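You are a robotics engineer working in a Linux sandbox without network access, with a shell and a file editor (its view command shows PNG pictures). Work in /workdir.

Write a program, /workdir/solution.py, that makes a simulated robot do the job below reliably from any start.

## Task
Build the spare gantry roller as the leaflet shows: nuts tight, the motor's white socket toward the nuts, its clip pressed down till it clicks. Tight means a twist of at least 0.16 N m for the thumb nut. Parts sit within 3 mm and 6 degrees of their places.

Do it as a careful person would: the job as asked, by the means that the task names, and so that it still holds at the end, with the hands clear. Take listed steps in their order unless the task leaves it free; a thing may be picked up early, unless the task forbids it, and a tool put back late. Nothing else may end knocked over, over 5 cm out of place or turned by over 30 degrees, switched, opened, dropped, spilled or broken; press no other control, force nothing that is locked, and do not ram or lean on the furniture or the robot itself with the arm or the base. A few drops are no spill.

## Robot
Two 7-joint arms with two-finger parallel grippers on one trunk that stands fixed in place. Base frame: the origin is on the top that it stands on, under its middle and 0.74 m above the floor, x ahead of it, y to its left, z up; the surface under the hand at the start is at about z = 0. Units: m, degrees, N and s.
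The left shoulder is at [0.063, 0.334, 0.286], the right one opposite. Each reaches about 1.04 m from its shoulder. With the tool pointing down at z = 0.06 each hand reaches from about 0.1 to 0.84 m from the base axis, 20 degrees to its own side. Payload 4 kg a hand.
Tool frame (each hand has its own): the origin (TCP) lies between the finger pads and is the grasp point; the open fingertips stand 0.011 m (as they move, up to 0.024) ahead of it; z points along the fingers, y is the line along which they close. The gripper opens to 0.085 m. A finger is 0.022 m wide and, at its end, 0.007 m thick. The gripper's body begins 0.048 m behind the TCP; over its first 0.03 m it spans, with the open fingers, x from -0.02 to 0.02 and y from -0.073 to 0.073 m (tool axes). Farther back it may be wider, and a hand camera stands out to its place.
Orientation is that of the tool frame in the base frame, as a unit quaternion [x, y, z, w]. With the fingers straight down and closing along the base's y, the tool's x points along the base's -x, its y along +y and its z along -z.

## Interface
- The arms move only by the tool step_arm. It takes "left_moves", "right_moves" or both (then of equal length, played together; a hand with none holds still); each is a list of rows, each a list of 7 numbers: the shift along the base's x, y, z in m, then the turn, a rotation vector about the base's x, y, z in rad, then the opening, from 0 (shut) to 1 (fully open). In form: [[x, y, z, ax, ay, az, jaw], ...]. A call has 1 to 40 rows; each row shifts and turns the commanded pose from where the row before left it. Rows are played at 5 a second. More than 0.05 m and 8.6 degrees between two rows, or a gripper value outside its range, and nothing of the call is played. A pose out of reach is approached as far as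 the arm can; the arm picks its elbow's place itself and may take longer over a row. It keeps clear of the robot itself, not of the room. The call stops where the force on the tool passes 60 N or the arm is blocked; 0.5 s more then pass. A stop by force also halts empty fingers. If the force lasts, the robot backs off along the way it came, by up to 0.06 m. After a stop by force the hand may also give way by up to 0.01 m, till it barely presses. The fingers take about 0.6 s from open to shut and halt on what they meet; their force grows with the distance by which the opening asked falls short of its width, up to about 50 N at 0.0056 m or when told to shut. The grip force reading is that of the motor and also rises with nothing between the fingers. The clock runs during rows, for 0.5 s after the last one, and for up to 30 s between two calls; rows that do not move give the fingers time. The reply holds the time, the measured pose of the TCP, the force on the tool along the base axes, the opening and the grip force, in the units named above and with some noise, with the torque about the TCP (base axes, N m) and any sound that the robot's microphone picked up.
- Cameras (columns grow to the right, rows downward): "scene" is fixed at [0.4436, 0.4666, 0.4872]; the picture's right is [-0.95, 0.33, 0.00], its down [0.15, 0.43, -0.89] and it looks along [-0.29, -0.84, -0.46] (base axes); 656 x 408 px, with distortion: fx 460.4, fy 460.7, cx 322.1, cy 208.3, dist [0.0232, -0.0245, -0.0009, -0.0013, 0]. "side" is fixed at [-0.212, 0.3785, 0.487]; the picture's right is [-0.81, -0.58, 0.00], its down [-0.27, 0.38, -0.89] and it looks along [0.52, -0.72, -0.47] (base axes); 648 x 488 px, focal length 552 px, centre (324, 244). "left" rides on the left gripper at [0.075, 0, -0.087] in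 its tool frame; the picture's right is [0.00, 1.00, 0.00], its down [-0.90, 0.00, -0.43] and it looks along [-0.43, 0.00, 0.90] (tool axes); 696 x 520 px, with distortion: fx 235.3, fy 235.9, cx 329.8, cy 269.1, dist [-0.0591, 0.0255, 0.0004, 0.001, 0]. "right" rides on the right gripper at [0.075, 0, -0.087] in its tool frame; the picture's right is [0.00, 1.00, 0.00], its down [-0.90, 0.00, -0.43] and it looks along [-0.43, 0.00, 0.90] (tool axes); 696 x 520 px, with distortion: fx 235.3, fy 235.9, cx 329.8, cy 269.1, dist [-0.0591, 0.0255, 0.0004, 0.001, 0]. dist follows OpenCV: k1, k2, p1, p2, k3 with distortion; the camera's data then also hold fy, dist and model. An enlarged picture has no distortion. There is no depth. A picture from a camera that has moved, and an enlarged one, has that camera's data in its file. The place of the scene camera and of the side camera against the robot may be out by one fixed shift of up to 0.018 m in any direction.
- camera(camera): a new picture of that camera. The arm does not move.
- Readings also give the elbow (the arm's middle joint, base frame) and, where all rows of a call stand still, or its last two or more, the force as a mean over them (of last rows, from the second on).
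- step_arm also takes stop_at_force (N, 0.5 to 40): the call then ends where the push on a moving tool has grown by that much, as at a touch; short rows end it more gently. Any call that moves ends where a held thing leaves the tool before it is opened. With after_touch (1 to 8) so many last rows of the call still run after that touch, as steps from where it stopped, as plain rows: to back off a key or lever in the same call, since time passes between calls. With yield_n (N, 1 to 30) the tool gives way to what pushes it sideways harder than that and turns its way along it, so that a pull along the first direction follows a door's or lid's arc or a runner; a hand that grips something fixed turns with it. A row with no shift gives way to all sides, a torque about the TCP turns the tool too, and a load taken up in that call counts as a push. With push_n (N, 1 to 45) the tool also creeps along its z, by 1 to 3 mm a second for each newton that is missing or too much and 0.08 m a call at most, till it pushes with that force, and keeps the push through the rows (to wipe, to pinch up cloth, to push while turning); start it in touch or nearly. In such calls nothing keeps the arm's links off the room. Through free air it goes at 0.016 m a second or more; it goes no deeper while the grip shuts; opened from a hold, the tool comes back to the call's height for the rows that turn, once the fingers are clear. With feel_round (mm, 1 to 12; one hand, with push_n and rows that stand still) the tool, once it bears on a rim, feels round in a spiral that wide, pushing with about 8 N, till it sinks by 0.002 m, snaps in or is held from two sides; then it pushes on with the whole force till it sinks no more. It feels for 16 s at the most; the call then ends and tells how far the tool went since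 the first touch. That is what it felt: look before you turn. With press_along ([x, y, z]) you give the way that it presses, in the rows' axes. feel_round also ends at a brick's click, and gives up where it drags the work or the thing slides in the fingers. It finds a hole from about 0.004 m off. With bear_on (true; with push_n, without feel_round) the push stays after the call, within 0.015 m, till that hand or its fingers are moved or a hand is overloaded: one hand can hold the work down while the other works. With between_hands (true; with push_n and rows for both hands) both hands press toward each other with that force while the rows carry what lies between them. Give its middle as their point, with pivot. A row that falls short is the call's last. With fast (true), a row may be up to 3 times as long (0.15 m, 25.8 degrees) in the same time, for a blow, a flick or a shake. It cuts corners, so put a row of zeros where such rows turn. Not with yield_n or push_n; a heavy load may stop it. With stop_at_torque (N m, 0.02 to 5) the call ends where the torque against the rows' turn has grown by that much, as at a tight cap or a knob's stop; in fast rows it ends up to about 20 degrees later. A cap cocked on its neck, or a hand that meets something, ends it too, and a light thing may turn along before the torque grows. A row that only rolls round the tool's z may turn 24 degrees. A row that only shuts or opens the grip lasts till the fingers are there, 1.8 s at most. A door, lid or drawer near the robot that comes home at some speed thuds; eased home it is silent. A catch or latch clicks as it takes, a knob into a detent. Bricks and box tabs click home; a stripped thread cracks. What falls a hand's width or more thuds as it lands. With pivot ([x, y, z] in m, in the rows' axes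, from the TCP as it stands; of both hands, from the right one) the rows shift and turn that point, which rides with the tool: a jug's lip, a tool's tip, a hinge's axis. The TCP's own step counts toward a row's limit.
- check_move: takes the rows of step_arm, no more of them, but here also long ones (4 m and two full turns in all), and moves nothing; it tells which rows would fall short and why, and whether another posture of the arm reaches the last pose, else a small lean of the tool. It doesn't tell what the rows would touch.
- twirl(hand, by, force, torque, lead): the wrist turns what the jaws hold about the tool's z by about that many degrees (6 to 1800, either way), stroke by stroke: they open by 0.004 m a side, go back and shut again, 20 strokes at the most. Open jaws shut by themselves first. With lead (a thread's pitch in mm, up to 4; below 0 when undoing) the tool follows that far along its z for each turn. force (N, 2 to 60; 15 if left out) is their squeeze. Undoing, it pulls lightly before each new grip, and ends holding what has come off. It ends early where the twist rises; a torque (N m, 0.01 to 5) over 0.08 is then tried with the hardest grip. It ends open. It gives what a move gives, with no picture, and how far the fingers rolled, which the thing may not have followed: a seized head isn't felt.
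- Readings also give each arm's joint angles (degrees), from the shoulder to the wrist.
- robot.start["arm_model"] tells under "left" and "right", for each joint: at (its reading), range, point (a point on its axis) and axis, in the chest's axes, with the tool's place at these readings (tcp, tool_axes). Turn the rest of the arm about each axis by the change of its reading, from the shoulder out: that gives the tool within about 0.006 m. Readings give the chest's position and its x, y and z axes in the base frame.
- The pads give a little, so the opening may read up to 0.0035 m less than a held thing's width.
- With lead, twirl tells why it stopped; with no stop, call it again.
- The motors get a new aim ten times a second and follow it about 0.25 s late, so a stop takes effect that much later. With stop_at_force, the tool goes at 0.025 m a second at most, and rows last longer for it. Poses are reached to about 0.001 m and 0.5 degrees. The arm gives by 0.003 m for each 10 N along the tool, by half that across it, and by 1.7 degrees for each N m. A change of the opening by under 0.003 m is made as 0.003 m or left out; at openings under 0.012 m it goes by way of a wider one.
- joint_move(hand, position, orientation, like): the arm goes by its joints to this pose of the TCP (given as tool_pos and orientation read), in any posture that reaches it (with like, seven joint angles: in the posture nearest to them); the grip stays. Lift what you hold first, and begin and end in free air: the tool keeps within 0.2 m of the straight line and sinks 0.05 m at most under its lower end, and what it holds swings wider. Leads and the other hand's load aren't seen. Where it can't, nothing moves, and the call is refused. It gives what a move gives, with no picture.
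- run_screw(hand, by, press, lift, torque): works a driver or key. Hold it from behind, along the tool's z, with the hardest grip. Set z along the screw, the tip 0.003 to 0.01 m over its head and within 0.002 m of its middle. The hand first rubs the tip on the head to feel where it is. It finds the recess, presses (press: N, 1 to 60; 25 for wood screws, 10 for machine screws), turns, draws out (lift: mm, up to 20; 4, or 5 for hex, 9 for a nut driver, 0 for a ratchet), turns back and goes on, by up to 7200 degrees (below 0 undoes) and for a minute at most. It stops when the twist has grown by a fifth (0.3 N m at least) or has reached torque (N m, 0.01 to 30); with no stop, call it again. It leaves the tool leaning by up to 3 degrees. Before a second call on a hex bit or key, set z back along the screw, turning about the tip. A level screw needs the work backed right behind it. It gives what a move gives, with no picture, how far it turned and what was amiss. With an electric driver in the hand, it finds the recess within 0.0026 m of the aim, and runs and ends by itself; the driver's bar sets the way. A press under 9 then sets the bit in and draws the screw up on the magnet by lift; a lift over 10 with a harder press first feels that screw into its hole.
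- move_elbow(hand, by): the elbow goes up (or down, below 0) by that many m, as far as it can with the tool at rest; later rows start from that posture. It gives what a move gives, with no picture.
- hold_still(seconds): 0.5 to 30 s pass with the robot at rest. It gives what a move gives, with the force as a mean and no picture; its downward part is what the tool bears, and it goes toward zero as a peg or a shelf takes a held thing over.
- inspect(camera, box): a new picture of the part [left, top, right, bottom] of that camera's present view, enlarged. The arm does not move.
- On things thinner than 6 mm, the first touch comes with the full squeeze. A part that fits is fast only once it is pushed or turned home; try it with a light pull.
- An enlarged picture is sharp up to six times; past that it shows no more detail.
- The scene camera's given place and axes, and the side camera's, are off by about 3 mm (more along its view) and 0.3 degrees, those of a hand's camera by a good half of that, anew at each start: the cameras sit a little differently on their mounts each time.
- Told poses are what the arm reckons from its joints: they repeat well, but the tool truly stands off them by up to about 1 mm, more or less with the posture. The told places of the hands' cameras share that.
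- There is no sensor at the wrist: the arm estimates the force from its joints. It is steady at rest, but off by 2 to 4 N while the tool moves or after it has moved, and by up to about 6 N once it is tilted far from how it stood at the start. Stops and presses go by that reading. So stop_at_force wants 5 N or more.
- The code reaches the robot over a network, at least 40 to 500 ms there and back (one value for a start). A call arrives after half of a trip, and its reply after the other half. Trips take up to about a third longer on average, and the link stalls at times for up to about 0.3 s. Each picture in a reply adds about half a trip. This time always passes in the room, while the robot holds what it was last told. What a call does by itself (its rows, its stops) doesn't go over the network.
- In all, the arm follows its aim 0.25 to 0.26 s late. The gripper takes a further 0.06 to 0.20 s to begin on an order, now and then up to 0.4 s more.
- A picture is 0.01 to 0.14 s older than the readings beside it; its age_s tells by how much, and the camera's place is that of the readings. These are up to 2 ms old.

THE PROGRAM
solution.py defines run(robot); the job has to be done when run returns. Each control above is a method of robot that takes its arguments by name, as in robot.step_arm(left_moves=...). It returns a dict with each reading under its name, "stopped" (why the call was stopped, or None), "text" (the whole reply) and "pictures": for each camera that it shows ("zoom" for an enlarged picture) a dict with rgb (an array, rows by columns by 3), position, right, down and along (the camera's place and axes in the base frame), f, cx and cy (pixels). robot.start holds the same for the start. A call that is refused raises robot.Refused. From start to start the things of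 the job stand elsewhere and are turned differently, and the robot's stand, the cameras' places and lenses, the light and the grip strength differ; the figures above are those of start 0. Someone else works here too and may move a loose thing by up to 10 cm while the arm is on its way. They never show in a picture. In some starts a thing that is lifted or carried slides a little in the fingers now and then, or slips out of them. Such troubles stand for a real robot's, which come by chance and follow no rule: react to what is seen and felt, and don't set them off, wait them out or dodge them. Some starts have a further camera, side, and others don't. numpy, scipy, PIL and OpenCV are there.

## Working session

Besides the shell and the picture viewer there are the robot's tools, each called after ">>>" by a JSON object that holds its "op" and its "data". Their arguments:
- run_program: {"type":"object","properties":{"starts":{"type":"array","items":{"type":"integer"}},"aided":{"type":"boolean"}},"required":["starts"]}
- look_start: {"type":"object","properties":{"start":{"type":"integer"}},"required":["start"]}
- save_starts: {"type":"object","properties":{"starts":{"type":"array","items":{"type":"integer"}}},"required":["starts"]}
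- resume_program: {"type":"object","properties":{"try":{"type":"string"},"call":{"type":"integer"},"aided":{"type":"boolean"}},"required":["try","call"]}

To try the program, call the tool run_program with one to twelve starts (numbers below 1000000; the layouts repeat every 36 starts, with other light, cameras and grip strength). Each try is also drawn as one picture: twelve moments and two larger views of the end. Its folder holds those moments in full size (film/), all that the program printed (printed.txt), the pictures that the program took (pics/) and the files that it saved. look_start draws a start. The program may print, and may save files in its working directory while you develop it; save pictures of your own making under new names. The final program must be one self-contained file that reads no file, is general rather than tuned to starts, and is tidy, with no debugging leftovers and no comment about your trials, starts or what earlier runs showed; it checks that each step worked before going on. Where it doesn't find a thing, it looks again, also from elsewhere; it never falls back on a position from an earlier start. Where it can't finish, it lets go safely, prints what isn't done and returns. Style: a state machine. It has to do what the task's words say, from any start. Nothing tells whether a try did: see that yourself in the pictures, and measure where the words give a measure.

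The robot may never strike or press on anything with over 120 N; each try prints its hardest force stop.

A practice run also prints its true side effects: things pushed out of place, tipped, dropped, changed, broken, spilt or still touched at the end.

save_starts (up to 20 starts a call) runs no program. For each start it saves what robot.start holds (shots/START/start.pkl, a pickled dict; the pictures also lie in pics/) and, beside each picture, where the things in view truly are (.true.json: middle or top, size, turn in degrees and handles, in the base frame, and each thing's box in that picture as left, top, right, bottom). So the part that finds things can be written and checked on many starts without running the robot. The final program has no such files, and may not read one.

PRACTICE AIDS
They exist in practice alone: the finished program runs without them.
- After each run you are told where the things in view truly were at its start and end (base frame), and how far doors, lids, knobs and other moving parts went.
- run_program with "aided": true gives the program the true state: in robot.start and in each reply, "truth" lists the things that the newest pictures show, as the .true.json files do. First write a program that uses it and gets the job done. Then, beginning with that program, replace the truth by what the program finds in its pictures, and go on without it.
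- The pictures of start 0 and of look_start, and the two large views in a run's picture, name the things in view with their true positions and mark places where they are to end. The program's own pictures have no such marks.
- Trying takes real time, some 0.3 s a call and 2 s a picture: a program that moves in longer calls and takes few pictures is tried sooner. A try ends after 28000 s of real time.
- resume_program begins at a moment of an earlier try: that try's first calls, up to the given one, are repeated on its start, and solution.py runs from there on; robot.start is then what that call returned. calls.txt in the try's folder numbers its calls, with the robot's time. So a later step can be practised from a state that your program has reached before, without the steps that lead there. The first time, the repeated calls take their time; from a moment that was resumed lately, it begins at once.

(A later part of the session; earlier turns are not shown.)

```bash
cd /workdir; cat src/f_bench.py src/i_job.py
```

```text
# ---------------------------------------------------------------- finding things on the bench

STOCK = {PLATE: 1, MOTOR: 1, CLIP: 1, WHEEL: 3, NUT: 3, IDLER: 2, SPACER: 6}
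ROUND = (WHEEL, NUT, IDLER, SPACER)
WORK_AREA = np.array([(-0.34, -0.6), (0.38, 0.54)])     # in the jig's frame
ON_SIDE = turn("y", -90)
ON_HEAD = turn("x", 180)
RESTS = {
    PLATE: [shift(z=8.2 * MM)],
    MOTOR: [shift(z=28 * MM), shift(z=21 * MM) @ ON_SIDE @ turn("z", 180)],
    CLIP: [shift(z=9.9 * MM) @ ON_SIDE],
    WHEEL: [shift(z=7 * MM)],
    NUT: [shift(z=9 * MM)],
    IDLER: [shift(z=6 * MM)],
    SPACER: [shift(z=5 * MM)],
}
FALLEN = {
    PLATE: [],
    MOTOR: [shift(z=21 * MM) @ ON_SIDE @ turn("z", roll) for roll in (90, -90)] + [shift(z=48 * MM) @ ON_HEAD],
    CLIP: [np.eye(4)],
    WHEEL: [shift(z=17 * MM) @ ON_SIDE],
    NUT: [shift(z=13.6 * MM) @ ON_SIDE, shift(z=12.4 * MM) @ turn("y", -57), shift(z=9 * MM) @ ON_HEAD],
    IDLER: [shift(z=8.4 * MM) @ ON_SIDE],
    SPACER: [shift(z=7.5 * MM) @ ON_SIDE],
}


def grid(low, high, spacing):
    xs, ys = (np.arange(a, b, spacing) for a, b in zip(low, high))
    return np.stack(np.broadcast_arrays(xs[:, None], ys[None, :], 0.0), -1)


def sees(view, points, blockers=()):
    result = view.inside(view.project(points)) & ((points - view.eye) @ view.pose[:3, 2] > 0)
    result[result] = ~hidden(points[result], view.eye, [*view.blockers, *blockers])
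    return result


def overlooks(view, points, blockers=()):
    """Which points the view sees steeply enough for parts to be recognised there."""
    return (norm((points - view.eye)[:, :2]) < 0.8 * view.eye[2]) & sees(view, points, blockers)


def bench_shows(view, points, blockers=()):
    """For each point: whether the view sees it, and whether bare bench shows behind it."""
    seen = sees(view, points, blockers)
    return seen, seen & (view.colours_at(view.project(points), 1)[..., TABLE] > 0.5)


def learn_bench(view, jig):
    """Takes the bench's tint from the stretch on either side of the jig."""
    cells = carry(jig, grid((-0.25, -0.5), (0.15, 0.5), 0.01)).reshape(-1, 3)
    cells = cells[sees(view, cells, JIG.placed(jig)[:1])]
    if len(cells) > 200:
        view.bench = np.median(tints(sample(view.tone(1)[0], view.project(cells)) ** 2), axis=0)


def find_jig(views):
    poses = [shift(0.35) @ turn("z", yaw) for yaw in range(-30, 31, 6)]
    fits = [fit([view], JIG, pose, leeway(10, 0.1, 0.1, 5), (8, 5, 3, 2))
            for _, pose in search(views, JIG, poses, (0.3, 0.7), 4 * MM, count=2) for view in views]
    best = max(fits, key=lambda found: found.score)
    return best.pose if best.score > 0.45 else None


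def find_leaflet(views, jig):
    """The leaflet's solid; if it does not show, one that covers all the space beyond the jig."""
    poses = [jig @ shift(0.22) @ turn("z", yaw) for yaw in range(-16, 17, 2)]
    score, pose = search(views, LEAFLET, poses, (0.12, 0.2), 4 * MM)[0]
    if score * len(views) < 0.6:
        return box(140, 460, -320, 320, 0, 290).moved(jig)
    return LEAFLET.placed(fit(views, LEAFLET, pose, leeway(4, 0.1, 0.1, 2), (6, 4, 3)).pose)[0]


def find_walls(views, jig):
    """Walls stand where the bench is seen to end, beyond the jig and to its right."""
    cells = grid((-0.3, -1.0), (0.9, 0.6), 0.006)
    bare = np.any([bench_shows(view, carry(jig, cells))[1] for view in views], axis=0)
    pieces, _ = ndimage.label(ndimage.binary_opening(bare, iterations=3))
    bench = cells[(pieces > 0) & (np.bincount(pieces.ravel())[pieces] > 250)] / MM
    far, right = bench[:, 0].max(initial=300), bench[:, 1].min(initial=-300)
    return [box(far, far + 500, -2000, 2000, 0, 2000).moved(jig), box(-1500, 1500, right - 500, right, 0, 2000).moved(jig)]


def map_clutter(views, room):
    """Points that fill whatever stands on the bench besides the known things."""
    cells = carry(room.jig, grid(*(WORK_AREA + [(0, 0), (0, 0.1)]), 0.004))
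    small = room.small_things()
    known = room.tall_things() + small

    def carve(points):
        seen, bare = np.any([bench_shows(view, points, known) for view in views], axis=0)
        return seen, ~bare

    def before_known_thing(view, points):
        behind = view.eye + (points - view.eye) * view.eye[2] / (view.eye[2] - points[:, 2:])
        return sees(view, points, known) & hidden(behind, view.eye, small, 2 * MM)

    seen, covered = carve(cells + (0, 0, 0.002))
    loose = distance_to(known + room.walls, cells.reshape(-1, 3) + (0, 0, 0.002), 0.01).reshape(seen.shape) > 0.003
    loose &= cells[..., 0] > -0.03
    footprint = ndimage.binary_opening(seen & covered & loose, np.ones((2, 2)))
    footprint = ndimage.binary_dilation(footprint, iterations=4, mask=covered & loose)
    column, points = cells[footprint], []
    for height in np.arange(0.002, 0.06, 0.005):
        column = column[carve(column + (0, 0, height))[1]]
        if height > 0.015:
            column = column[~np.any([before_known_thing(view, column + (0, 0, height)) for view in views], axis=0)]
        if not len(column):
            break
        points.append(column + (0, 0, height))
    return cKDTree(np.vstack(points)) if points else None


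def thinned(clutter, view):
    """The clutter without the points through which the view shows bare bench."""
    points = [] if clutter is None else clutter.data[~bench_shows(view, clutter.data)[1]]
    return cKDTree(points) if len(points) else None


def is_upright(pose):
    return abs(pose[2, 2]) > 0.8


def has_tipped(shape, pose):
    return shape in ROUND and not is_upright(pose)


def headings(shape, pose, step):
    """The turns about the vertical, so many degrees apart, that make a part look different."""
    if shape in ROUND and is_upright(pose):
        return np.arange(0, 36 if shape is NUT else 1, step)
    return np.arange(0, 360 if shape in (PLATE, MOTOR, CLIP, NUT) else 180, step)


def best_of(fits):
    return max(fits, key=lambda found: found.score)


def stands_out(view, shape, pose):
    """The share of the ground round a ring that differs from it in colour."""
    spots = carry(pose, np.vstack([shape.colours(pose, view.eye)[0], (0, 0, 0)]))
    around = pose[:3, 3] + raised(circle(shape.solids[0].radius + 0.006, count=24), 0)
    own, ground = (tints(sample(view.tone(1)[0], view.project(points)) ** 2) for points in (spots, around))
    return np.clip(norm((ground - np.median(own, axis=0)) * (1, 1, 0.4)) / 0.12, 0, 1).mean()


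def rated(view, shape, found):
    """A ring on its side shows few edges, which any straight edge mimics; so its surroundings count too."""
    if has_tipped(shape, found.pose):
        found.bonus = (1.2 * stands_out(view, shape, found.pose) - 1) * found.colour
    return found


def loose_fit(view, shape, pose, blockers, lifts, leans):
    """The best fit from starts at other heights along the line of sight, and at other leans."""
    sight = (pose[:3, 3] - view.eye) / (pose[2, 3] - view.eye[2])
    starts = [nudged(pose, np.r_[lift * MM * sight, lean * DEG, 0]) for lift in lifts for lean in leans]
    reaches = np.array([2, 1.3, 0.8, 0.5]) * shape.pitch
    best = best_of(fit([view], shape, start, leeway(8, 8, 8, 8), reaches, blockers) for start in starts)
    return rated(view, shape, fit([view], shape, best.pose, leeway(5, 5, 5, 5), (1.5, 1, 0.7), blockers))


def pin_down(view, shape, guess, reach, blockers=()):
    """The best fit of a part that lies within reach of the guess, about as the guess has it."""
    grain = max(shape.pitch * MM / 3, view.pixel_size(guess[:3, 3]))

    def fit_among(yaws):
        poses = [nudged(guess, np.array([0, 0, 0, 0, 0, yaw * DEG])) for yaw in yaws]
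        pose = search([view], shape, poses, reach, grain, blockers)[0][1]
        if shape is PLATE:
            return loose_fit(view, shape, pose, blockers, (0, 11), np.vstack([(0, 0), circle(10, count=5)]))
        reaches = np.array([2, 1.2, 0.7]) * grain / MM
        return rated(view, shape, fit([view], shape, pose, leeway(3, 1.5, 0.6, 6), reaches, blockers))

    if has_tipped(shape, guess):
        return best_of(fit_among(yaw + np.array([-6, 0, 6])) for yaw in headings(shape, guess, 18))
    if shape in ROUND:
        return fit_among(headings(shape, guess, 6))
    quarters = (0, 90, 180, 270) if shape is MOTOR and is_upright(guess) else (0,)
    return fit_among([quarter + yaw for quarter in quarters for yaw in (-6, -3, 0, 3, 6)])


def is_gone(view, part, room):
    """Whether the view plainly shows a loose ring's place without the ring."""
    if part.seated or part.shape not in ROUND or not overlooks(view, part.pose[None, :3, 3])[0]:
        return False
    found = pin_down(view, part.shape, part.pose, 0.004, room.small_things(part))
    return found.seen > 0.9 and found.score < 0.35


def recognise(view, shapes, room, fallen=False, level=0.0):
    """The parts of these shapes that the view shows lying loose: on the bench, or at a level on the jig."""
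    cells = carry(room.jig, grid((-0.09, -0.09), (0.1, 0.1), 0.02) if level else grid(*WORK_AREA, 0.02)).reshape(-1, 3)
    cells = cells[sees(view, cells + (0, 0, level))] + (0, 0, level)
    if not len(cells):
        return []
    middle, reach = (cells.min(0) + cells.max(0)) / 2, np.ptp(cells[:, :2], axis=0) / 2 + 0.01
    blockers = [solid for part in room.parts if part.seated or part.shape not in shapes for solid in part.solids()]
    blockers += BASE.placed(room.jig)[1:]
    barred = room.tall_things() + room.walls + JIG.placed(room.jig) + blockers
    parts = []
    for shape in shapes:
        for rest in RESTS[shape] + FALLEN[shape] * fallen:
            poses = [shift(*middle) @ turn("z", yaw) @ rest for yaw in headings(shape, rest, 12)]
            grain, tipped = (1 if shape in ROUND else 2) * MM, has_tipped(shape, rest)
            likely = [pose for score, pose in search([view], shape, poses, reach, grain, blockers, 40 if tipped else STOCK[shape] + 2)
                      if score > 0.3 and distance_to(barred, pose[None, :3, 3], 0.01)[0] > 0.004 * tipped]
            likely = [pose for pose in likely
                      if (distance_to(barred, raised(pose[None, :2, 3], abs(level - 0.003)), 0.01)[0] < 0) == (level > 0)]
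            if tipped:
                likely = [pose for pose in likely if stands_out(view, shape, pose) > 0.85][:4]
            for pose in likely:
                found = pin_down(view, shape, pose, 4 * grain, blockers)
                part = Part(shape, found.pose, found.score)
                part.score -= 0.15 * sum(ghost.shape is shape and overlap(ghost, part) for ghost in room.ghosts)
                if part.score > 0.4:
                    parts = merged(parts, part)
        if shape not in (IDLER, SPACER):
            blockers = blockers + [solid for part in parts if part.shape is shape for solid in part.solids()]
    return parts


def overlap(part, other):
    middles = [np.mean([solid.middle for solid in each.solids()], axis=0) for each in (part, other)]
    reach = max(min(solid.radius for solid in each.shape.solids[:1]) for each in (part, other))
    return norm((middles[0] - middles[1])[:2]) < min(0.9 * reach, 0.03)


def merged(parts, new):
    """The list with the new sighting added, unless a better one stands in the same place. Things may lie on the seated plate."""
    rivals = [part for part in parts if overlap(part, new) and not (part.seated and part.shape is PLATE)]
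    if any(part.seated or part.score >= new.score for part in rivals):
        return parts
    return [part for part in parts if part not in rivals] + [new]


# ---------------------------------------------------------------- the job

PATIENCE = 12       # setbacks with one part before the job is given up
NUT_TWIST = 0.25    # N m that must be felt; tight is 0.16
NUT_TRAVEL = 6.9 * MM
NUT_LEAD = 1.25 * MM / 360
NUT_GAP = 0.035     # of the fingers between two strokes


class Job:
    """The state machine. Each state is a method that returns the next one."""

    def __init__(self, robot):
        self.link = Link(robot)
        self.hands = [Hand(name, self.link) for name in HANDS]
        self.room = Room()
        self.planner = Planner(self.room, self.hands)
        self.lookout = Lookout(self.planner)
        self.todo = [(shape, seat) for shape, places in STEPS for seat in places]
        self.surveyed, self.setbacks = False, 0
        self.plan = None
        self.in_hand = None     # the held part's pose in the tool's frame
        self.goal = None        # the pose in which it is to be let go
        self.turned = 0         # degrees that the present nut has gone down its bolt
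        self.last_seen = None   # where a part was before it went missing
        self.unfinished = None  # the state that goes on with a part that is on the jig already

    def work(self, state):
        while state:
            try:
                state = state()
            except Trouble as trouble:
                print(f"{state.__name__}: {trouble}")
                self.setbacks += 1
                state = self.recover if self.setbacks <= PATIENCE else self.give_up

    # -- what the states need to know

    @property
    def hand(self):
        return self.planner.working

    @property
    def seat(self):
        return self.room.jig @ self.todo[0][1]

    def wanted(self, shape):
        return sum(each is shape for each, _ in self.todo)

    def loose(self, shape):
        parts = [part for part in self.room.parts if part.shape is shape and not part.seated]
        return sorted(parts, key=lambda part: -part.score)[:self.wanted(shape)]

    def missing(self, least_score=0.0):
        return [shape for shape in STOCK if sum(part.score > least_score for part in self.loose(shape)) < self.wanted(shape)]

    def holding(self):
        hand = self.hand
        return (self.in_hand is not None and hand.gap > hand.jaw * FULL_GAP + 0.5 * MM
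                and abs(hand.gap - self.plan.grip.width) < 4 * MM)

    def lose(self, part):
        self.room.parts = [other for other in self.room.parts if other is not part]
        self.last_seen, self.unfinished = part.pose[:3, 3], None

    def doubt(self, part):
        self.room.ghosts.append(part)
        self.lose(part)

    def entry(self):
        """How far over its goal the held part first has to fit."""
        shape = self.plan.part.shape
        if not self.plan.to_seat:
            return 0.005
        if shape in (MOTOR, CLIP):
            return 0.0092 if shape is MOTOR else 0.048
        return (PIN_TIP if shape is IDLER else BOLT_TIP) * MM - lowest_point(shape, self.goal)

    def withdraw(self, reach, rise=0.0):
        """Takes the hand straight back as far as the reach's hover, or higher."""
        hand, way = self.hand, reach.hover[:3, 3] - reach.tool[:3, 3]
        share = (reach.hover[2, 3] - hand.order[2, 3]) / way[2]
        if share > 0:
            hover = shift(*share * way) @ hand.order
            hand.move((shift(*0.08 * share * way) @ hand.order, 0.003), (hover, 0.02), (shift(z=rise) @ hover, 0.025))
< truncated lines 325-345 >
...oom.furniture = [find_leaflet(near, room.jig), NEXT_WORKPLACE.moved(room.jig)]
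        for view in near:
            view.blockers += room.furniture
        room.walls = find_walls(near, room.jig)
        return self.survey

    def survey(self):
        """Lists the parts on the bench and maps what else stands there."""
        cells = self.lookout.bench_cells(0.03)
        weights = np.exp(-((carry(inverse(self.room.jig), cells)[:, :2] / (0.4, 0.6)) ** 2).sum(1))
        views = []
        for station in range(7):
            if station < 3 or self.missing():
                views += self.lookout.look_around(cells, weights, STOCK, fallen=station > 4)
        self.room.clutter = map_clutter(views, self.room)
        self.surveyed = True
        return self.choose

    def seek(self):
        """Looks for a missing part: first around where it was, then farther and farther off."""
        cells = self.lookout.bench_cells(0.02)
        middle = self.room.jig[:3, 3] if self.last_seen is None else self.last_seen
        spread = norm((cells - middle)[:, :2])
        weights = np.exp(-(spread / 0.12) ** 2) + 0.02 * np.exp(-spread / 0.3)
        shape, self.last_seen = self.todo[0][0], None
        shapes = [each for each in STOCK if each is shape or each in self.missing()]
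        for station in range(7):
            self.lookout.look_around(cells, weights, shapes, 0.25 if station < 2 else 0.33, fallen=True)
            if shape not in self.missing(0.62 - 0.05 * station):
                return self.choose
        raise Trouble(f"no {shape.name} is to be seen")

    # -- fetching

    def choose(self):
        if not self.todo:
            return self.finish
        self.plan = None
        parts = self.loose(self.todo[0][0])
        if not parts or self.last_seen is not None:
            return self.seek
        parts = [part for part in parts if self.room.on_jig(part.pose) and self.setbacks < PATIENCE / 2] or parts
        parts.sort(key=lambda part: norm(part.pose[:3, 3] - self.hand.pose[:3, 3]))
        tactics = Tactics(self.planner, {hand: self.planner.change_cost(hand) for hand in self.hands})
        self.plan = tactics.choose(parts, self.seat)
        if self.plan is None:
            self.room.trim_clutter(parts[0])
            self.doubt(parts[0])
            raise Trouble(f"no way to take the {parts[0].shape.name}")
        return self.approach

    def approach(self):
        plan, part = self.plan, self.plan.part
        self.lookout.take_up(plan.hand, plan.grip.opening)
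        self.room.tried.append(plan.pick.tool)
        self.planner.travel(plan.hand, plan.pick, later=[plan.place.joints])
        found = self.lookout.locate(plan.hand, part)
        if found.score < 0.5 and found.support * found.seen < 0.7:
            self.doubt(part)
            raise Trouble(f"the {part.shape.name} is not where it was")
        change, correction = step_between(part.pose, found.pose), found.pose @ inverse(part.pose)
        part.pose = found.pose
        if (abs(change) > leeway(6, 6, 6, 8)).any():
            self.room.tried.pop()
            self.setbacks += 0.5
            return self.choose if self.setbacks <= PATIENCE else self.give_up
        plan.pick.tool, plan.pick.hover = correction @ plan.pick.tool, correction @ plan.pick.hover
        return self.pick if plan.grip.width else self.drag

    def drag(self):
        plan, hand = self.plan, self.hand
        way = (plan.place.tool - plan.pick.tool)[:2, 3]
        self.lose(plan.part)
        try:
            if hand.feel((shift(z=0.004) @ plan.pick.tool, 0.005), (shift(z=-0.005) @ plan.pick.tool, 0.001)):
                hand.play(hand.still(3) + hand.rows(hand.order, shift(*way) @ hand.order, 0.003), push_n=8)
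        finally:
            self.withdraw(plan.pick, 0.015)
        self.setbacks += 1
        return self.seek if self.setbacks <= PATIENCE else self.give_up

    def pick(self):
        plan, hand = self.plan, self.hand
        tool, hover = plan.pick.tool, plan.pick.hover
        try:
            if hand.feel((shift(*0.7 * (hover - tool)[:3, 3]) @ tool, 0.005), (tool, 0.005), force=8):
                if hand.pose[2, 3] - tool[2, 3] > 0.004:
                    raise Trouble("the fingers met something")
                rise = 0.002 + fingertip(plan.grip.width) - fingertip(plan.grip.opening)
                hand.move((shift(z=hand.pose[2, 3] + rise - hand.order[2, 3]) @ hand.order, 0.003))
            self.in_hand = inverse(plan.grip.pose)
            hand.set_gap(0)
            if not self.holding():
                self.in_hand = None
                hand.set_gap(plan.grip.opening)
                self.lose(plan.part)
                raise Trouble(f"the fingers did not get the {plan.part.shape.name}")
        finally:
            self.withdraw(plan.pick, 0.015)
        return self.bring

    def bring(self):
        plan, hand, place = self.plan, self.hand, self.plan.place
        self.room.tried.append(place.tool)
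        sides = (SWEEP, -SWEEP) if plan.part.shape is NUT and plan.to_seat else ()
        later = [hand.arm.rolled(place.joints, place.tool, np.linspace(0, side, 8))[-1] for side in sides]
        self.planner.travel(hand, place, plan.part, self.in_hand, later)
        return self.aim

    # -- seating

    def aim(self):
        """Measures the part in the fingers and its seat with one camera from one place."""
        plan, hand, shape = self.plan, self.hand, self.plan.part.shape
        held = self.lookout.in_fingers(hand, shape, self.in_hand)
        if held.support > 0.35:
            self.in_hand = held.pose
        self.goal = plan.place.tool @ inverse(plan.grip.pose)
        if plan.to_seat:
            jig = self.lookout.jig_from(hand, shape.placed(hand.pose @ self.in_hand))
            mouth = np.r_[self.goal[:2, 3], BOLT_TIP * MM]
            offset = carry(jig @ inverse(self.room.jig), mouth) - mouth
            self.goal = nudged(self.goal, np.r_[offset, 0, 0, spin_to(self.room.jig, jig) * DEG])
        return self.insert

    def insert(self):
        plan, hand, shape = self.plan, self.hand, self.plan.part.shape
        tool, entry = self.goal @ inverse(self.in_hand), self.entry()
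        height = hand.order[2, 3] - tool[2, 3]
        legs = [(max(height - 0.004, entry + 0.008), 5), (entry + 0.002, 5), (entry - 0.003, 2)]
        legs += [(0.003, 5)] * bool(entry > 0.008) + [(-0.001, 2)]
        hand.feel(*((shift(z=rise) @ tool, pace * MM) for rise, pace in legs))
        if plan.to_seat and shape is NUT:
            return self.start_nut
        allowed = {PLATE: 0.0025, MOTOR: 0.0025, CLIP: 0.0035}.get(shape, max(entry - 0.006, 0.0025))
        if plan.to_seat and hand.pose[2, 3] - tool[2, 3] > allowed:
            hand.play(hand.still(3), push_n=8, feel_round=3, press_along=[0, 0, -1])
        if hand.pose[2, 3] - tool[2, 3] > (allowed if plan.to_seat else 0.006):
            raise Trouble(f"the {shape.name} does not go down")
        return self.release

    def start_nut(self):
        """Turns the held nut about its bolt, with a light push, until it is on the thread."""
        hand = self.hand
        miss = (hand.pose @ self.in_hand)[2, 3] - NUT_TRAVEL - self.goal[2, 3]
        if abs(miss) > 0.003:
            raise Trouble("the nut is not on the bolt's tip")
        self.goal = self.plan.part.pose = shift(z=miss) @ self.goal
        onward = self.nut_range()[1]
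        pushed = inverse(self.goal) @ shift(z=-1.2 * MM) @ hand.order
        hand.move(*((self.goal @ turn("z", -angle) @ pushed, 0.005) for angle in range(0, onward + 1, 8)))
        self.in_hand, self.turned, self.unfinished = None, onward, self.revisit
        hand.set_gap(NUT_GAP)
        return self.run_down

    def nut_rise(self):
        return max(NUT_TRAVEL - self.turned * NUT_LEAD, 0)

    def nut_range(self):
        lowest = shift(z=max(self.nut_rise() - 2 * SWEEP * NUT_LEAD, 0)) @ self.plan.place.tool
        return self.planner.roll_range(self.hand, self.plan.part, lowest, NUT_GAP)

    def stroke(self, gap, most, steps):
        """Takes a new grip on the nut and turns it on, the last of the way in these steps.

        Tells whether the fingers rode over its lobes, as they do once it stands fast, and the greatest twist.
        """
        hand = self.hand
        back, onward = self.nut_range()
        angle = min(onward - back, most)
        if angle <= sum(steps):
            raise Trouble("no room to turn the nut")
        middle = shift(z=self.nut_rise()) @ self.goal @ self.plan.grip.pose
        start = middle @ turn("z", onward - angle)
        hand.check(hand.play(hand.roll(onward - angle - spin_to(middle, hand.order))
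                             + hand.rows(despun(hand.order, start), start, 0.005)))
        rows = hand.jaws(gap) + hand.rows(start, shift(z=-angle * NUT_LEAD) @ start, 0.005)
        gaps, twists = [], []
        for step in (angle - sum(steps), *steps):
            hand.check(hand.play(rows + hand.roll(step)))
            rows, self.turned = [], self.turned + step
            gaps.append(hand.gap)
            twists.append(hand.reading("wrist_torque")[2])
        hand.set_gap(NUT_GAP)
        if abs(gaps[-1] - self.plan.grip.width) > 1.8 * MM:
            raise Trouble("the fingers lost the nut")
        return np.ptp(gaps) > 0.45 * MM, max(twists)

    def run_down(self):
        """Spins the nut down in a light grip, which slips before it can do harm."""
        share = self.turned * NUT_LEAD / NUT_TRAVEL
        if share > 1.3:
            raise Trouble("the nut does not come down")
        fast, _ = self.stroke(0.0255, 2 * SWEEP, (12, 12) if share > 0.75 else ())
        return self.tighten if fast else self.run_down

    def tighten(self):
        """Turns the nut in a firm grip, and if need be in the hardest, until it withstands the twist."""
        for gap in (0.0235, 0, 0):
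            fast, twist = self.stroke(gap, 48, (6,) * 7)
            if not fast:
                return self.run_down
            if twist > NUT_TWIST:
                self.withdraw(self.plan.place, 0.02)
                return self.verify
        raise Trouble("the nut does not come tight")

    def revisit(self):
        """Backs off a nut that is on its bolt, sees how far down it is, and comes to it again."""
        plan, hand = self.plan, self.hand
        hand.set_gap(NUT_GAP)
        self.withdraw(plan.place, 0.02)
        self.planner.travel(hand, plan.place)
        rise = self.lookout.on_bolt(hand, plan.part, self.goal)
        if rise is None:
            self.lose(plan.part)
            raise Trouble("the nut is off its bolt")
        self.turned = (NUT_TRAVEL - np.clip(rise, 0, NUT_TRAVEL)) / NUT_LEAD
        tool = shift(z=self.nut_rise()) @ self.goal @ plan.grip.pose
        if hand.feel((shift(z=0.02) @ tool, 0.005), (tool, 0.003)):
            raise Trouble("the fingers met something")
        return self.run_down

    def release(self):
        plan, hand = self.plan, self.hand
        self.in_hand, plan.part.pose = None, self.goal
        if plan.to_seat:
            self.unfinished = self.press if plan.part.shape is CLIP else self.verify
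        hand.set_gap(plan.grip.opening)
        self.withdraw(plan.place, 0.02)
        if plan.to_seat:
            return self.unfinished
        self.setbacks += 1
        return self.choose if self.setbacks <= PATIENCE else self.give_up

    def press(self):
        """Presses on the clip with the shut fingertips, harder and harder, until it is heard to click."""
        top = shift(*self.goal[:3, 3]) @ shift(z=CLIP_TOP * MM + fingertip(0))
        tools = [top @ turn("z", yaw) @ POINT_DOWN for yaw in range(0, 360, 30)]
        hand, reach = self.planner.quickest([(self.planner.change_cost(hand), hand, tool) for tool in tools for hand in self.hands], 0.04)
        self.lookout.take_up(hand, 0)
        self.planner.travel(hand, reach)
        try:
            hand.feel((reach.tool, 0.003))
            for force in (15, 25, 35, 45):
                if not self.link.clicked and hand.pose[2, 3] - reach.tool[2, 3] < 0.007:
                    hand.play(hand.still(8), push_n=force)
        finally:
            self.withdraw(reach, 0.02)
        hand.set_gap(FULL_GAP)
        return self.verify

    def verify(self):
        part = self.plan.part
        if not self.lookout.on_seat(self.hand, part, self.seat):
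            if part.shape is not NUT:
                self.lose(part)
            raise Trouble(f"the {part.shape.name} is not on its seat")
        if part.shape is CLIP and not self.link.clicked:
            raise Trouble("the clip has not clicked")
        part.pose, part.seated = self.seat, True
        self.room.parts = [other for other in self.room.parts if other.seated or not overlap(other, part)]
        self.todo.pop(0)
        self.room.tried.clear()
        self.setbacks, self.unfinished, self.link.clicked = 0, None, False
        return self.choose

    # -- setbacks and endings

    def recover(self):
        """Gets the hand clear, and goes on from what it still holds."""
        plan, hand = self.plan, self.hand
        if not self.surveyed:
            return self.orient if self.room.jig is None else self.survey
        if self.in_hand is None:
            return self.unfinished or self.choose
        at_seat = plan.to_seat and norm((hand.pose @ self.in_hand - self.seat)[:2, 3]) < 0.01
        if not self.holding():
            plan.part.pose, self.in_hand = hand.pose @ self.in_hand, None
            self.withdraw(plan.place if at_seat else plan.pick, 0.02)
            hand.set_gap(plan.grip.opening)
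            if at_seat:
                return self.verify
            self.lose(plan.part)
            return self.seek
        if norm((hand.pose - plan.place.tool)[:2, 3]) < 0.03:
            self.withdraw(plan.place)
        tactics = Tactics(self.planner, {hand: 0})
        onward = tactics.transfer(plan.part, None, self.seat, [plan.grip], True) if plan.to_seat else None
        if onward is None or self.setbacks % 4 > 2:
            onward = tactics.detour(plan.part, None, self.seat, [plan.grip]) or onward
        self.plan = onward or plan
        return self.bring

    def finish(self):
        with contextlib.suppress(Trouble):
            self.hand.move((shift(z=0.05) @ self.hand.order, 0.02))
        print("The gantry roller is built.")

    def give_up(self):
        """Lowers whatever is held until it rests, lets go, and tells what is left to do."""
        hand = self.hand
        with contextlib.suppress(Trouble):
            if self.holding():
                start = hand.order
                hand.feel((shift(z=-lowest_point(self.plan.part.shape, start @ self.in_hand)) @ start, 0.005))
                hand.set_gap(self.plan.grip.opening)
                hand.move((start, 0.02))
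        print("Not done:", ", ".join(shape.name for shape, _ in self.todo))


def run(robot):
    job = Job(robot)
    job.work(job.orient)
```

```bash
cd /workdir; cat src/h_lookout.py; sed -n 75,115p src/i_job.py
```

```text
# ---------------------------------------------------------------- looking with the hands' cameras

class Lookout:
    """Takes the cameras to where they are needed, and keeps the room's list of parts up to date."""

    def __init__(self, planner):
        self.room, self.planner, self.hands = planner.room, planner, planner.hands
        self.stations = []

    def picture(self, hand, points=None, window=None):
        idle = self.planner.other(hand)
        window = window if points is None else hand.window(points)
        return hand.picture(window, self.room.tall_things() + idle.arm.solids(idle.joints))

    def close_look(self, hand, shape, pose, margin):
        corners = np.vstack([solid.corners for solid in shape.placed(pose)])
        return self.picture(hand, (corners[:, None] + margin * STAR).reshape(-1, 3))

    def take_up(self, hand, gap=FULL_GAP):
        """Makes the hand the working one."""
        self.planner.working = hand
        if not hand.calibrated:
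            self.calibrate(hand)
        if abs(hand.gap - gap) > 0.003:
            hand.set_gap(gap)

    def calibrate(self, hand):
        """Finds how the hand's camera really sits, from looks at the board with only the wrist turned."""
        room, arm, sightings = self.room, hand.arm, []
        corners = carry(room.jig, raised(rectangle(-0.092, 0.096, -0.095, 0.095), 0.012))
        blockers = room.seated_things() + BASE.placed(room.jig)
        bearing = np.arctan2(*(room.jig[:3, 3] - arm.shoulder)[1::-1]) / DEG
        options = [(abs(lean) + 100 * abs(x), hand, room.jig @ shift(x) @ turn("z", bearing) @ turn("y", lean) @ shift(z=0.2)
                    @ turn("z", yaw) @ POINT_DOWN) for x in (0, -0.02) for lean in (0, 8, -8, -16) for yaw in range(0, 360, 30)]
        posture = self.planner.quickest(options)[1].joints
        for roll in np.sign(posture[6] or 1) * np.array([115, 0, -115, -60, 60]):
            joints = np.r_[posture[:6], roll]
            tool = arm.tool_pose(joints)
            if room.gauge()(*arm.balls(joints, WRIST_BALLS))[0] < 0.01:
                continue
            self.planner.travel(hand, Reach(tool, tool, joints, 0))
            hand.settle()
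            view = self.picture(hand, corners)
            guess = search([view], JIG, [room.jig], 0.025, 1.5 * MM, room.seated_things())[0][1]
            found = fit([view], BOARD, guess, leeway(5, 5, 1.5, 2), (4, 2.5, 1.5, 1, 0.6), blockers)
            if found.support > 0.5:
                sightings.append((view.pose, inverse(view.pose) @ found.pose))
            if len(sightings) == 3:
                break
        else:
            raise Trouble(f"the {hand.name} camera does not make out the jig")

        def misfit(values):
            mount, jig = nudged(np.eye(4), values[:6]), nudged(room.jig, values[6:])
            errors = [step_between(jig, told @ mount @ seen) / leeway(0.2, 0.4, 0.12, 0.1) for told, seen in sightings]
            return np.concatenate([*errors, values / np.r_[leeway(2, 3, 0.2, 0.2), leeway(30, 1, 0.4, 5)]])

        values = least_squares(misfit, np.zeros(12), x_scale=MM).x
        hand.camera, hand.calibrated = hand.camera @ nudged(np.eye(4), values[:6]), True
        room.jig = nudged(room.jig, values[6:] * (1, 1, 0, 0, 0, 1))

    def bench_cells(self, spacing):
        cells = carry(self.room.jig, grid(*WORK_AREA, spacing)).reshape(-1, 3)
        return cells[distance_to(self.room.tall_things() + self.room.walls, cells + (0, 0, 0.005), 0.02) > 0.005]

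    def station(self, cells, weights, height):
        """The hand and the reach from which the camera shows most of the weighted cells."""
        options, tall = [], self.room.tall_things()
        for place in carry(self.room.jig, grid((-0.2, -0.42), (0.21, 0.43), 0.1)).reshape(-1, 3):
            for yaw in range(0, 360, 45):
                pose = shift(*place[:2], height) @ turn("z", yaw) @ POINT_DOWN
                view = self.hands[0].viewpoint(pose)
                view.blockers = [solid.moved(pose) for solid in gripper(85)[0][4:7] + gripper(85)[0][-4:]]
                repeats = sum(norm(view.eye - eye) < 0.08 for eye in self.stations[-6:])
                options.append((weights[overlooks(view, cells, tall)].sum() / (1 + repeats), pose))
        most = max(gain for gain, _ in options)
        return self.planner.quickest([(40 * (1 - gain / most) + self.planner.change_cost(hand), hand, pose)
                              for gain, pose in options for hand in self.hands], tries=30)

    def look_around(self, cells, weights, shapes, height=0.35, fallen=False):
        """Looks for parts from one more place, lowers the weights of the cells seen, and gives the views."""
        hand, reach = self.station(cells, weights, height)
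        self.take_up(hand)
        self.planner.travel(hand, reach)
        whole = self.picture(hand)
        learn_bench(whole, self.room.jig)
        hand.first_view.bench = whole.bench
        self.stations.append(whole.eye)
        half = whole.size / 6
        middles = np.stack(np.meshgrid(*np.linspace(half, whole.size - half, 13).T), -1).reshape(-1, 2)
        covers = (abs(whole.project(cells) - middles[:, None]) < 0.85 * half).all(2) & overlooks(whole, cells)
        least_gain, views = 0.3 * (covers @ weights).max(), [whole]
        plate_on = any(part.seated and part.shape is PLATE for part in self.room.parts)
        while len(views) < 5 and (covers @ weights).max() > least_gain:
            best = (covers @ weights).argmax()
            view = self.picture(hand, window=np.r_[middles[best] - half, middles[best] + half])
            self.room.parts = [part for part in self.room.parts if not (fallen and is_gone(view, part, self.room))]
            for level in [0, 0.014, PLATE_TOP * MM][:1 + fallen * (1 + plate_on)]:
                for part in recognise(view, shapes, self.room, fallen, level):
                    self.room.parts = merged(self.room.parts, part)
            weights[covers[best]] *= 0.1
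            self.room.clutter = thinned(self.room.clutter, view)
            view.tones.clear()
            views.append(view)
        return views

    def locate(self, hand, part):
        """A loose part's fit from close by; it may lie higher than was thought, or lean."""
        view = self.close_look(hand, part.shape, part.pose, 0.012)
        blockers = self.room.small_things(part)
        found = pin_down(view, part.shape, part.pose, 0.008, blockers)
        if found.support < 0.65 or lowest_point(part.shape, part.pose) > 0.004:
            other = loose_fit(view, part.shape, found.pose, blockers, (-13, -5, 0, 5, 12), np.vstack([(0, 0), circle(18, count=5)]))
            if other.score > found.score + 0.05 and lowest_point(part.shape, other.pose) > -2 * MM:
                found = other
        if part.shape in ROUND:
            found.pose = despun(found.pose, part.pose)
        return found

    def in_fingers(self, hand, shape, in_hand):
        """The held part's fit in the tool's frame; it may have slid or turned between the pads."""
        view = self.close_look(hand, shape, hand.pose @ in_hand, 0.008)
        view.pose, view.blockers = hand.camera, hand.solids(np.eye(4))
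        play = np.array([4 * MM, 0.2 * MM, 4 * MM, 0.6 * DEG, 8 * DEG, (6 if shape is NUT else 0.4) * DEG])
        spins = [turn("z", yaw) for yaw in (headings(NUT, np.eye(4), 9) if shape is NUT else [0])]
        slides = [shift(x * MM, 0, z * MM) @ shift(z=0.015) @ turn("y", lean) @ shift(z=-0.015)
                  for x, z, lean in itertools.product((-3.5, 0, 3.5), (-2, 1, 6), (-8, 0, 8))]

        def merit(found):
            change = step_between(in_hand, found.pose)
            return found.score - norm(np.r_[change[:3] / MM, change[4] / DEG]) / 70

        rough = [fit([view], shape, slide @ in_hand @ spin, play, (2.5, 1.5, 1)) for slide, spin in zip(slides, itertools.cycle(spins))]
        starts = [in_hand] + [found.pose for found in sorted(rough, key=merit)[-3:]]
        found = max((fit([view], shape, start @ spin, play, (1.2, 0.8, 0.6, 0.4)) for start in starts for spin in spins), key=merit)
        if shape in ROUND:
            found.pose = despun(found.pose, in_hand)
        return found

    def jig_from(self, hand, held):
        """The jig's pose as the hand's camera has it from here, by the base or by the plate on it."""
        plate = next((part for part in self.room.parts if part.seated and part.shape is PLATE), None)
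        shape, offset = (BASE, np.eye(4)) if plate is None else (PLATE, shift(z=PLATE_TOP * MM))
        others = [solid for part in self.room.parts if part.seated and part is not plate for solid in part.solids()]
        view = self.close_look(hand, shape, self.room.jig @ offset, 0.004)
        found = fit([view], shape, self.room.jig @ offset, leeway(2, 1.5, 0.6, 0.6), (2.5, 1.5, 1, 0.6, 0.4), others + held)
        return found.pose @ inverse(offset) if found.support > 0.4 else self.room.jig

    def shows_seated(self, hand, part, seat):
        view, blockers = self.close_look(hand, part.shape, seat, 0.01), self.room.small_things(part)
        starts = [(seat, 0.003)] + [(shift(*offset * MM) @ seat, 0.001) for offset in circle(2, count=6)]
        fits = (pin_down(view, part.shape, start, reach, blockers) for start, reach in starts)
        bounds = leeway(4, 4, 3, 360 if part.shape in ROUND else 6)
        return any(found.score > 0.5 and (abs(step_between(seat, found.pose)) < bounds).all() for found in fits)

    def on_bolt(self, hand, nut, seat):
        """How far over its seat the nut shows on the bolt, or None."""
        view, blockers = self.close_look(hand, NUT, seat, 0.015), self.room.small_things(nut)
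        found = best_of(pin_down(view, NUT, shift(z=rise * MM) @ seat, 0.002, blockers) for rise in range(0, 10, 2))
        return (found.pose - seat)[2, 3] if found.score > 0.5 and norm((found.pose - seat)[:2, 3]) < 0.004 else None

    def on_seat(self, hand, part, seat):
        """Whether a picture shows the part sitting on the seat: from here, or else from other sides."""
        for _ in range(2):
            if self.shows_seated(hand, part, seat):
                return True
            poses = [shift(*seat[:2, 3], 0.17) @ turn("z", yaw) @ POINT_DOWN for yaw in range(0, 360, 30)]
            self.planner.travel(*self.planner.quickest([(0, hand, pose) for pose in poses if pose[:3, 0] @ hand.pose[:3, 0] < 0.3]))
            hand.settle()
        return self.shows_seated(hand, part, seat)
        if not self.plan.to_seat:
            return 0.005
        if shape in (MOTOR, CLIP):
            return 0.0092 if shape is MOTOR else 0.048
        return (PIN_TIP if shape is IDLER else BOLT_TIP) * MM - lowest_point(shape, self.goal)

    def withdraw(self, reach, rise=0.0):
        """Takes the hand straight back as far as the reach's hover, or higher."""
        hand, way = self.hand, reach.hover[:3, 3] - reach.tool[:3, 3]
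        share = (reach.hover[2, 3] - hand.order[2, 3]) / way[2]
        if share > 0:
            hover = shift(*share * way) @ hand.order
            hand.move((shift(*0.08 * share * way) @ hand.order, 0.003), (hover, 0.02), (shift(z=rise) @ hover, 0.025))

    # -- finding

    def orient(self):
        """Finds the jig, the leaflet and the walls before an arm comes down."""
        room = self.room
        near = [hand.first_view for hand in self.hands]
        fixed = [View(picture) for name, picture in self.link.robot.start["pictures"].items() if name not in HANDS]
        room.jig = find_jig(near + fixed)
        for step in ((-0.06, 0.1, 0.05), (0, -0.2, 0), (-0.08, 0.1, 0.05)):
            if room.jig is None:
                for hand in self.hands[::1 if step[1] > 0 else -1]:
                    hand.move((shift(*step) @ hand.order, 0.025))
                near = [hand.picture() for hand in self.hands]
                room.jig = find_jig(near)
        if room.jig is None:
            return self.give_up
        for view, hand in zip(near, self.hands):
            learn_bench(view, room.jig)
            hand.first_view.bench = view.bench
        room.furniture = [find_leaflet(near, room.jig), NEXT_WORKPLACE.moved(room.jig)]
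        for view in near:
            view.blockers += room.furniture
        room.walls = find_walls(near, room.jig)
        return self.survey

    def survey(self):
        """Lists the parts on the bench and maps what else stands there."""
```

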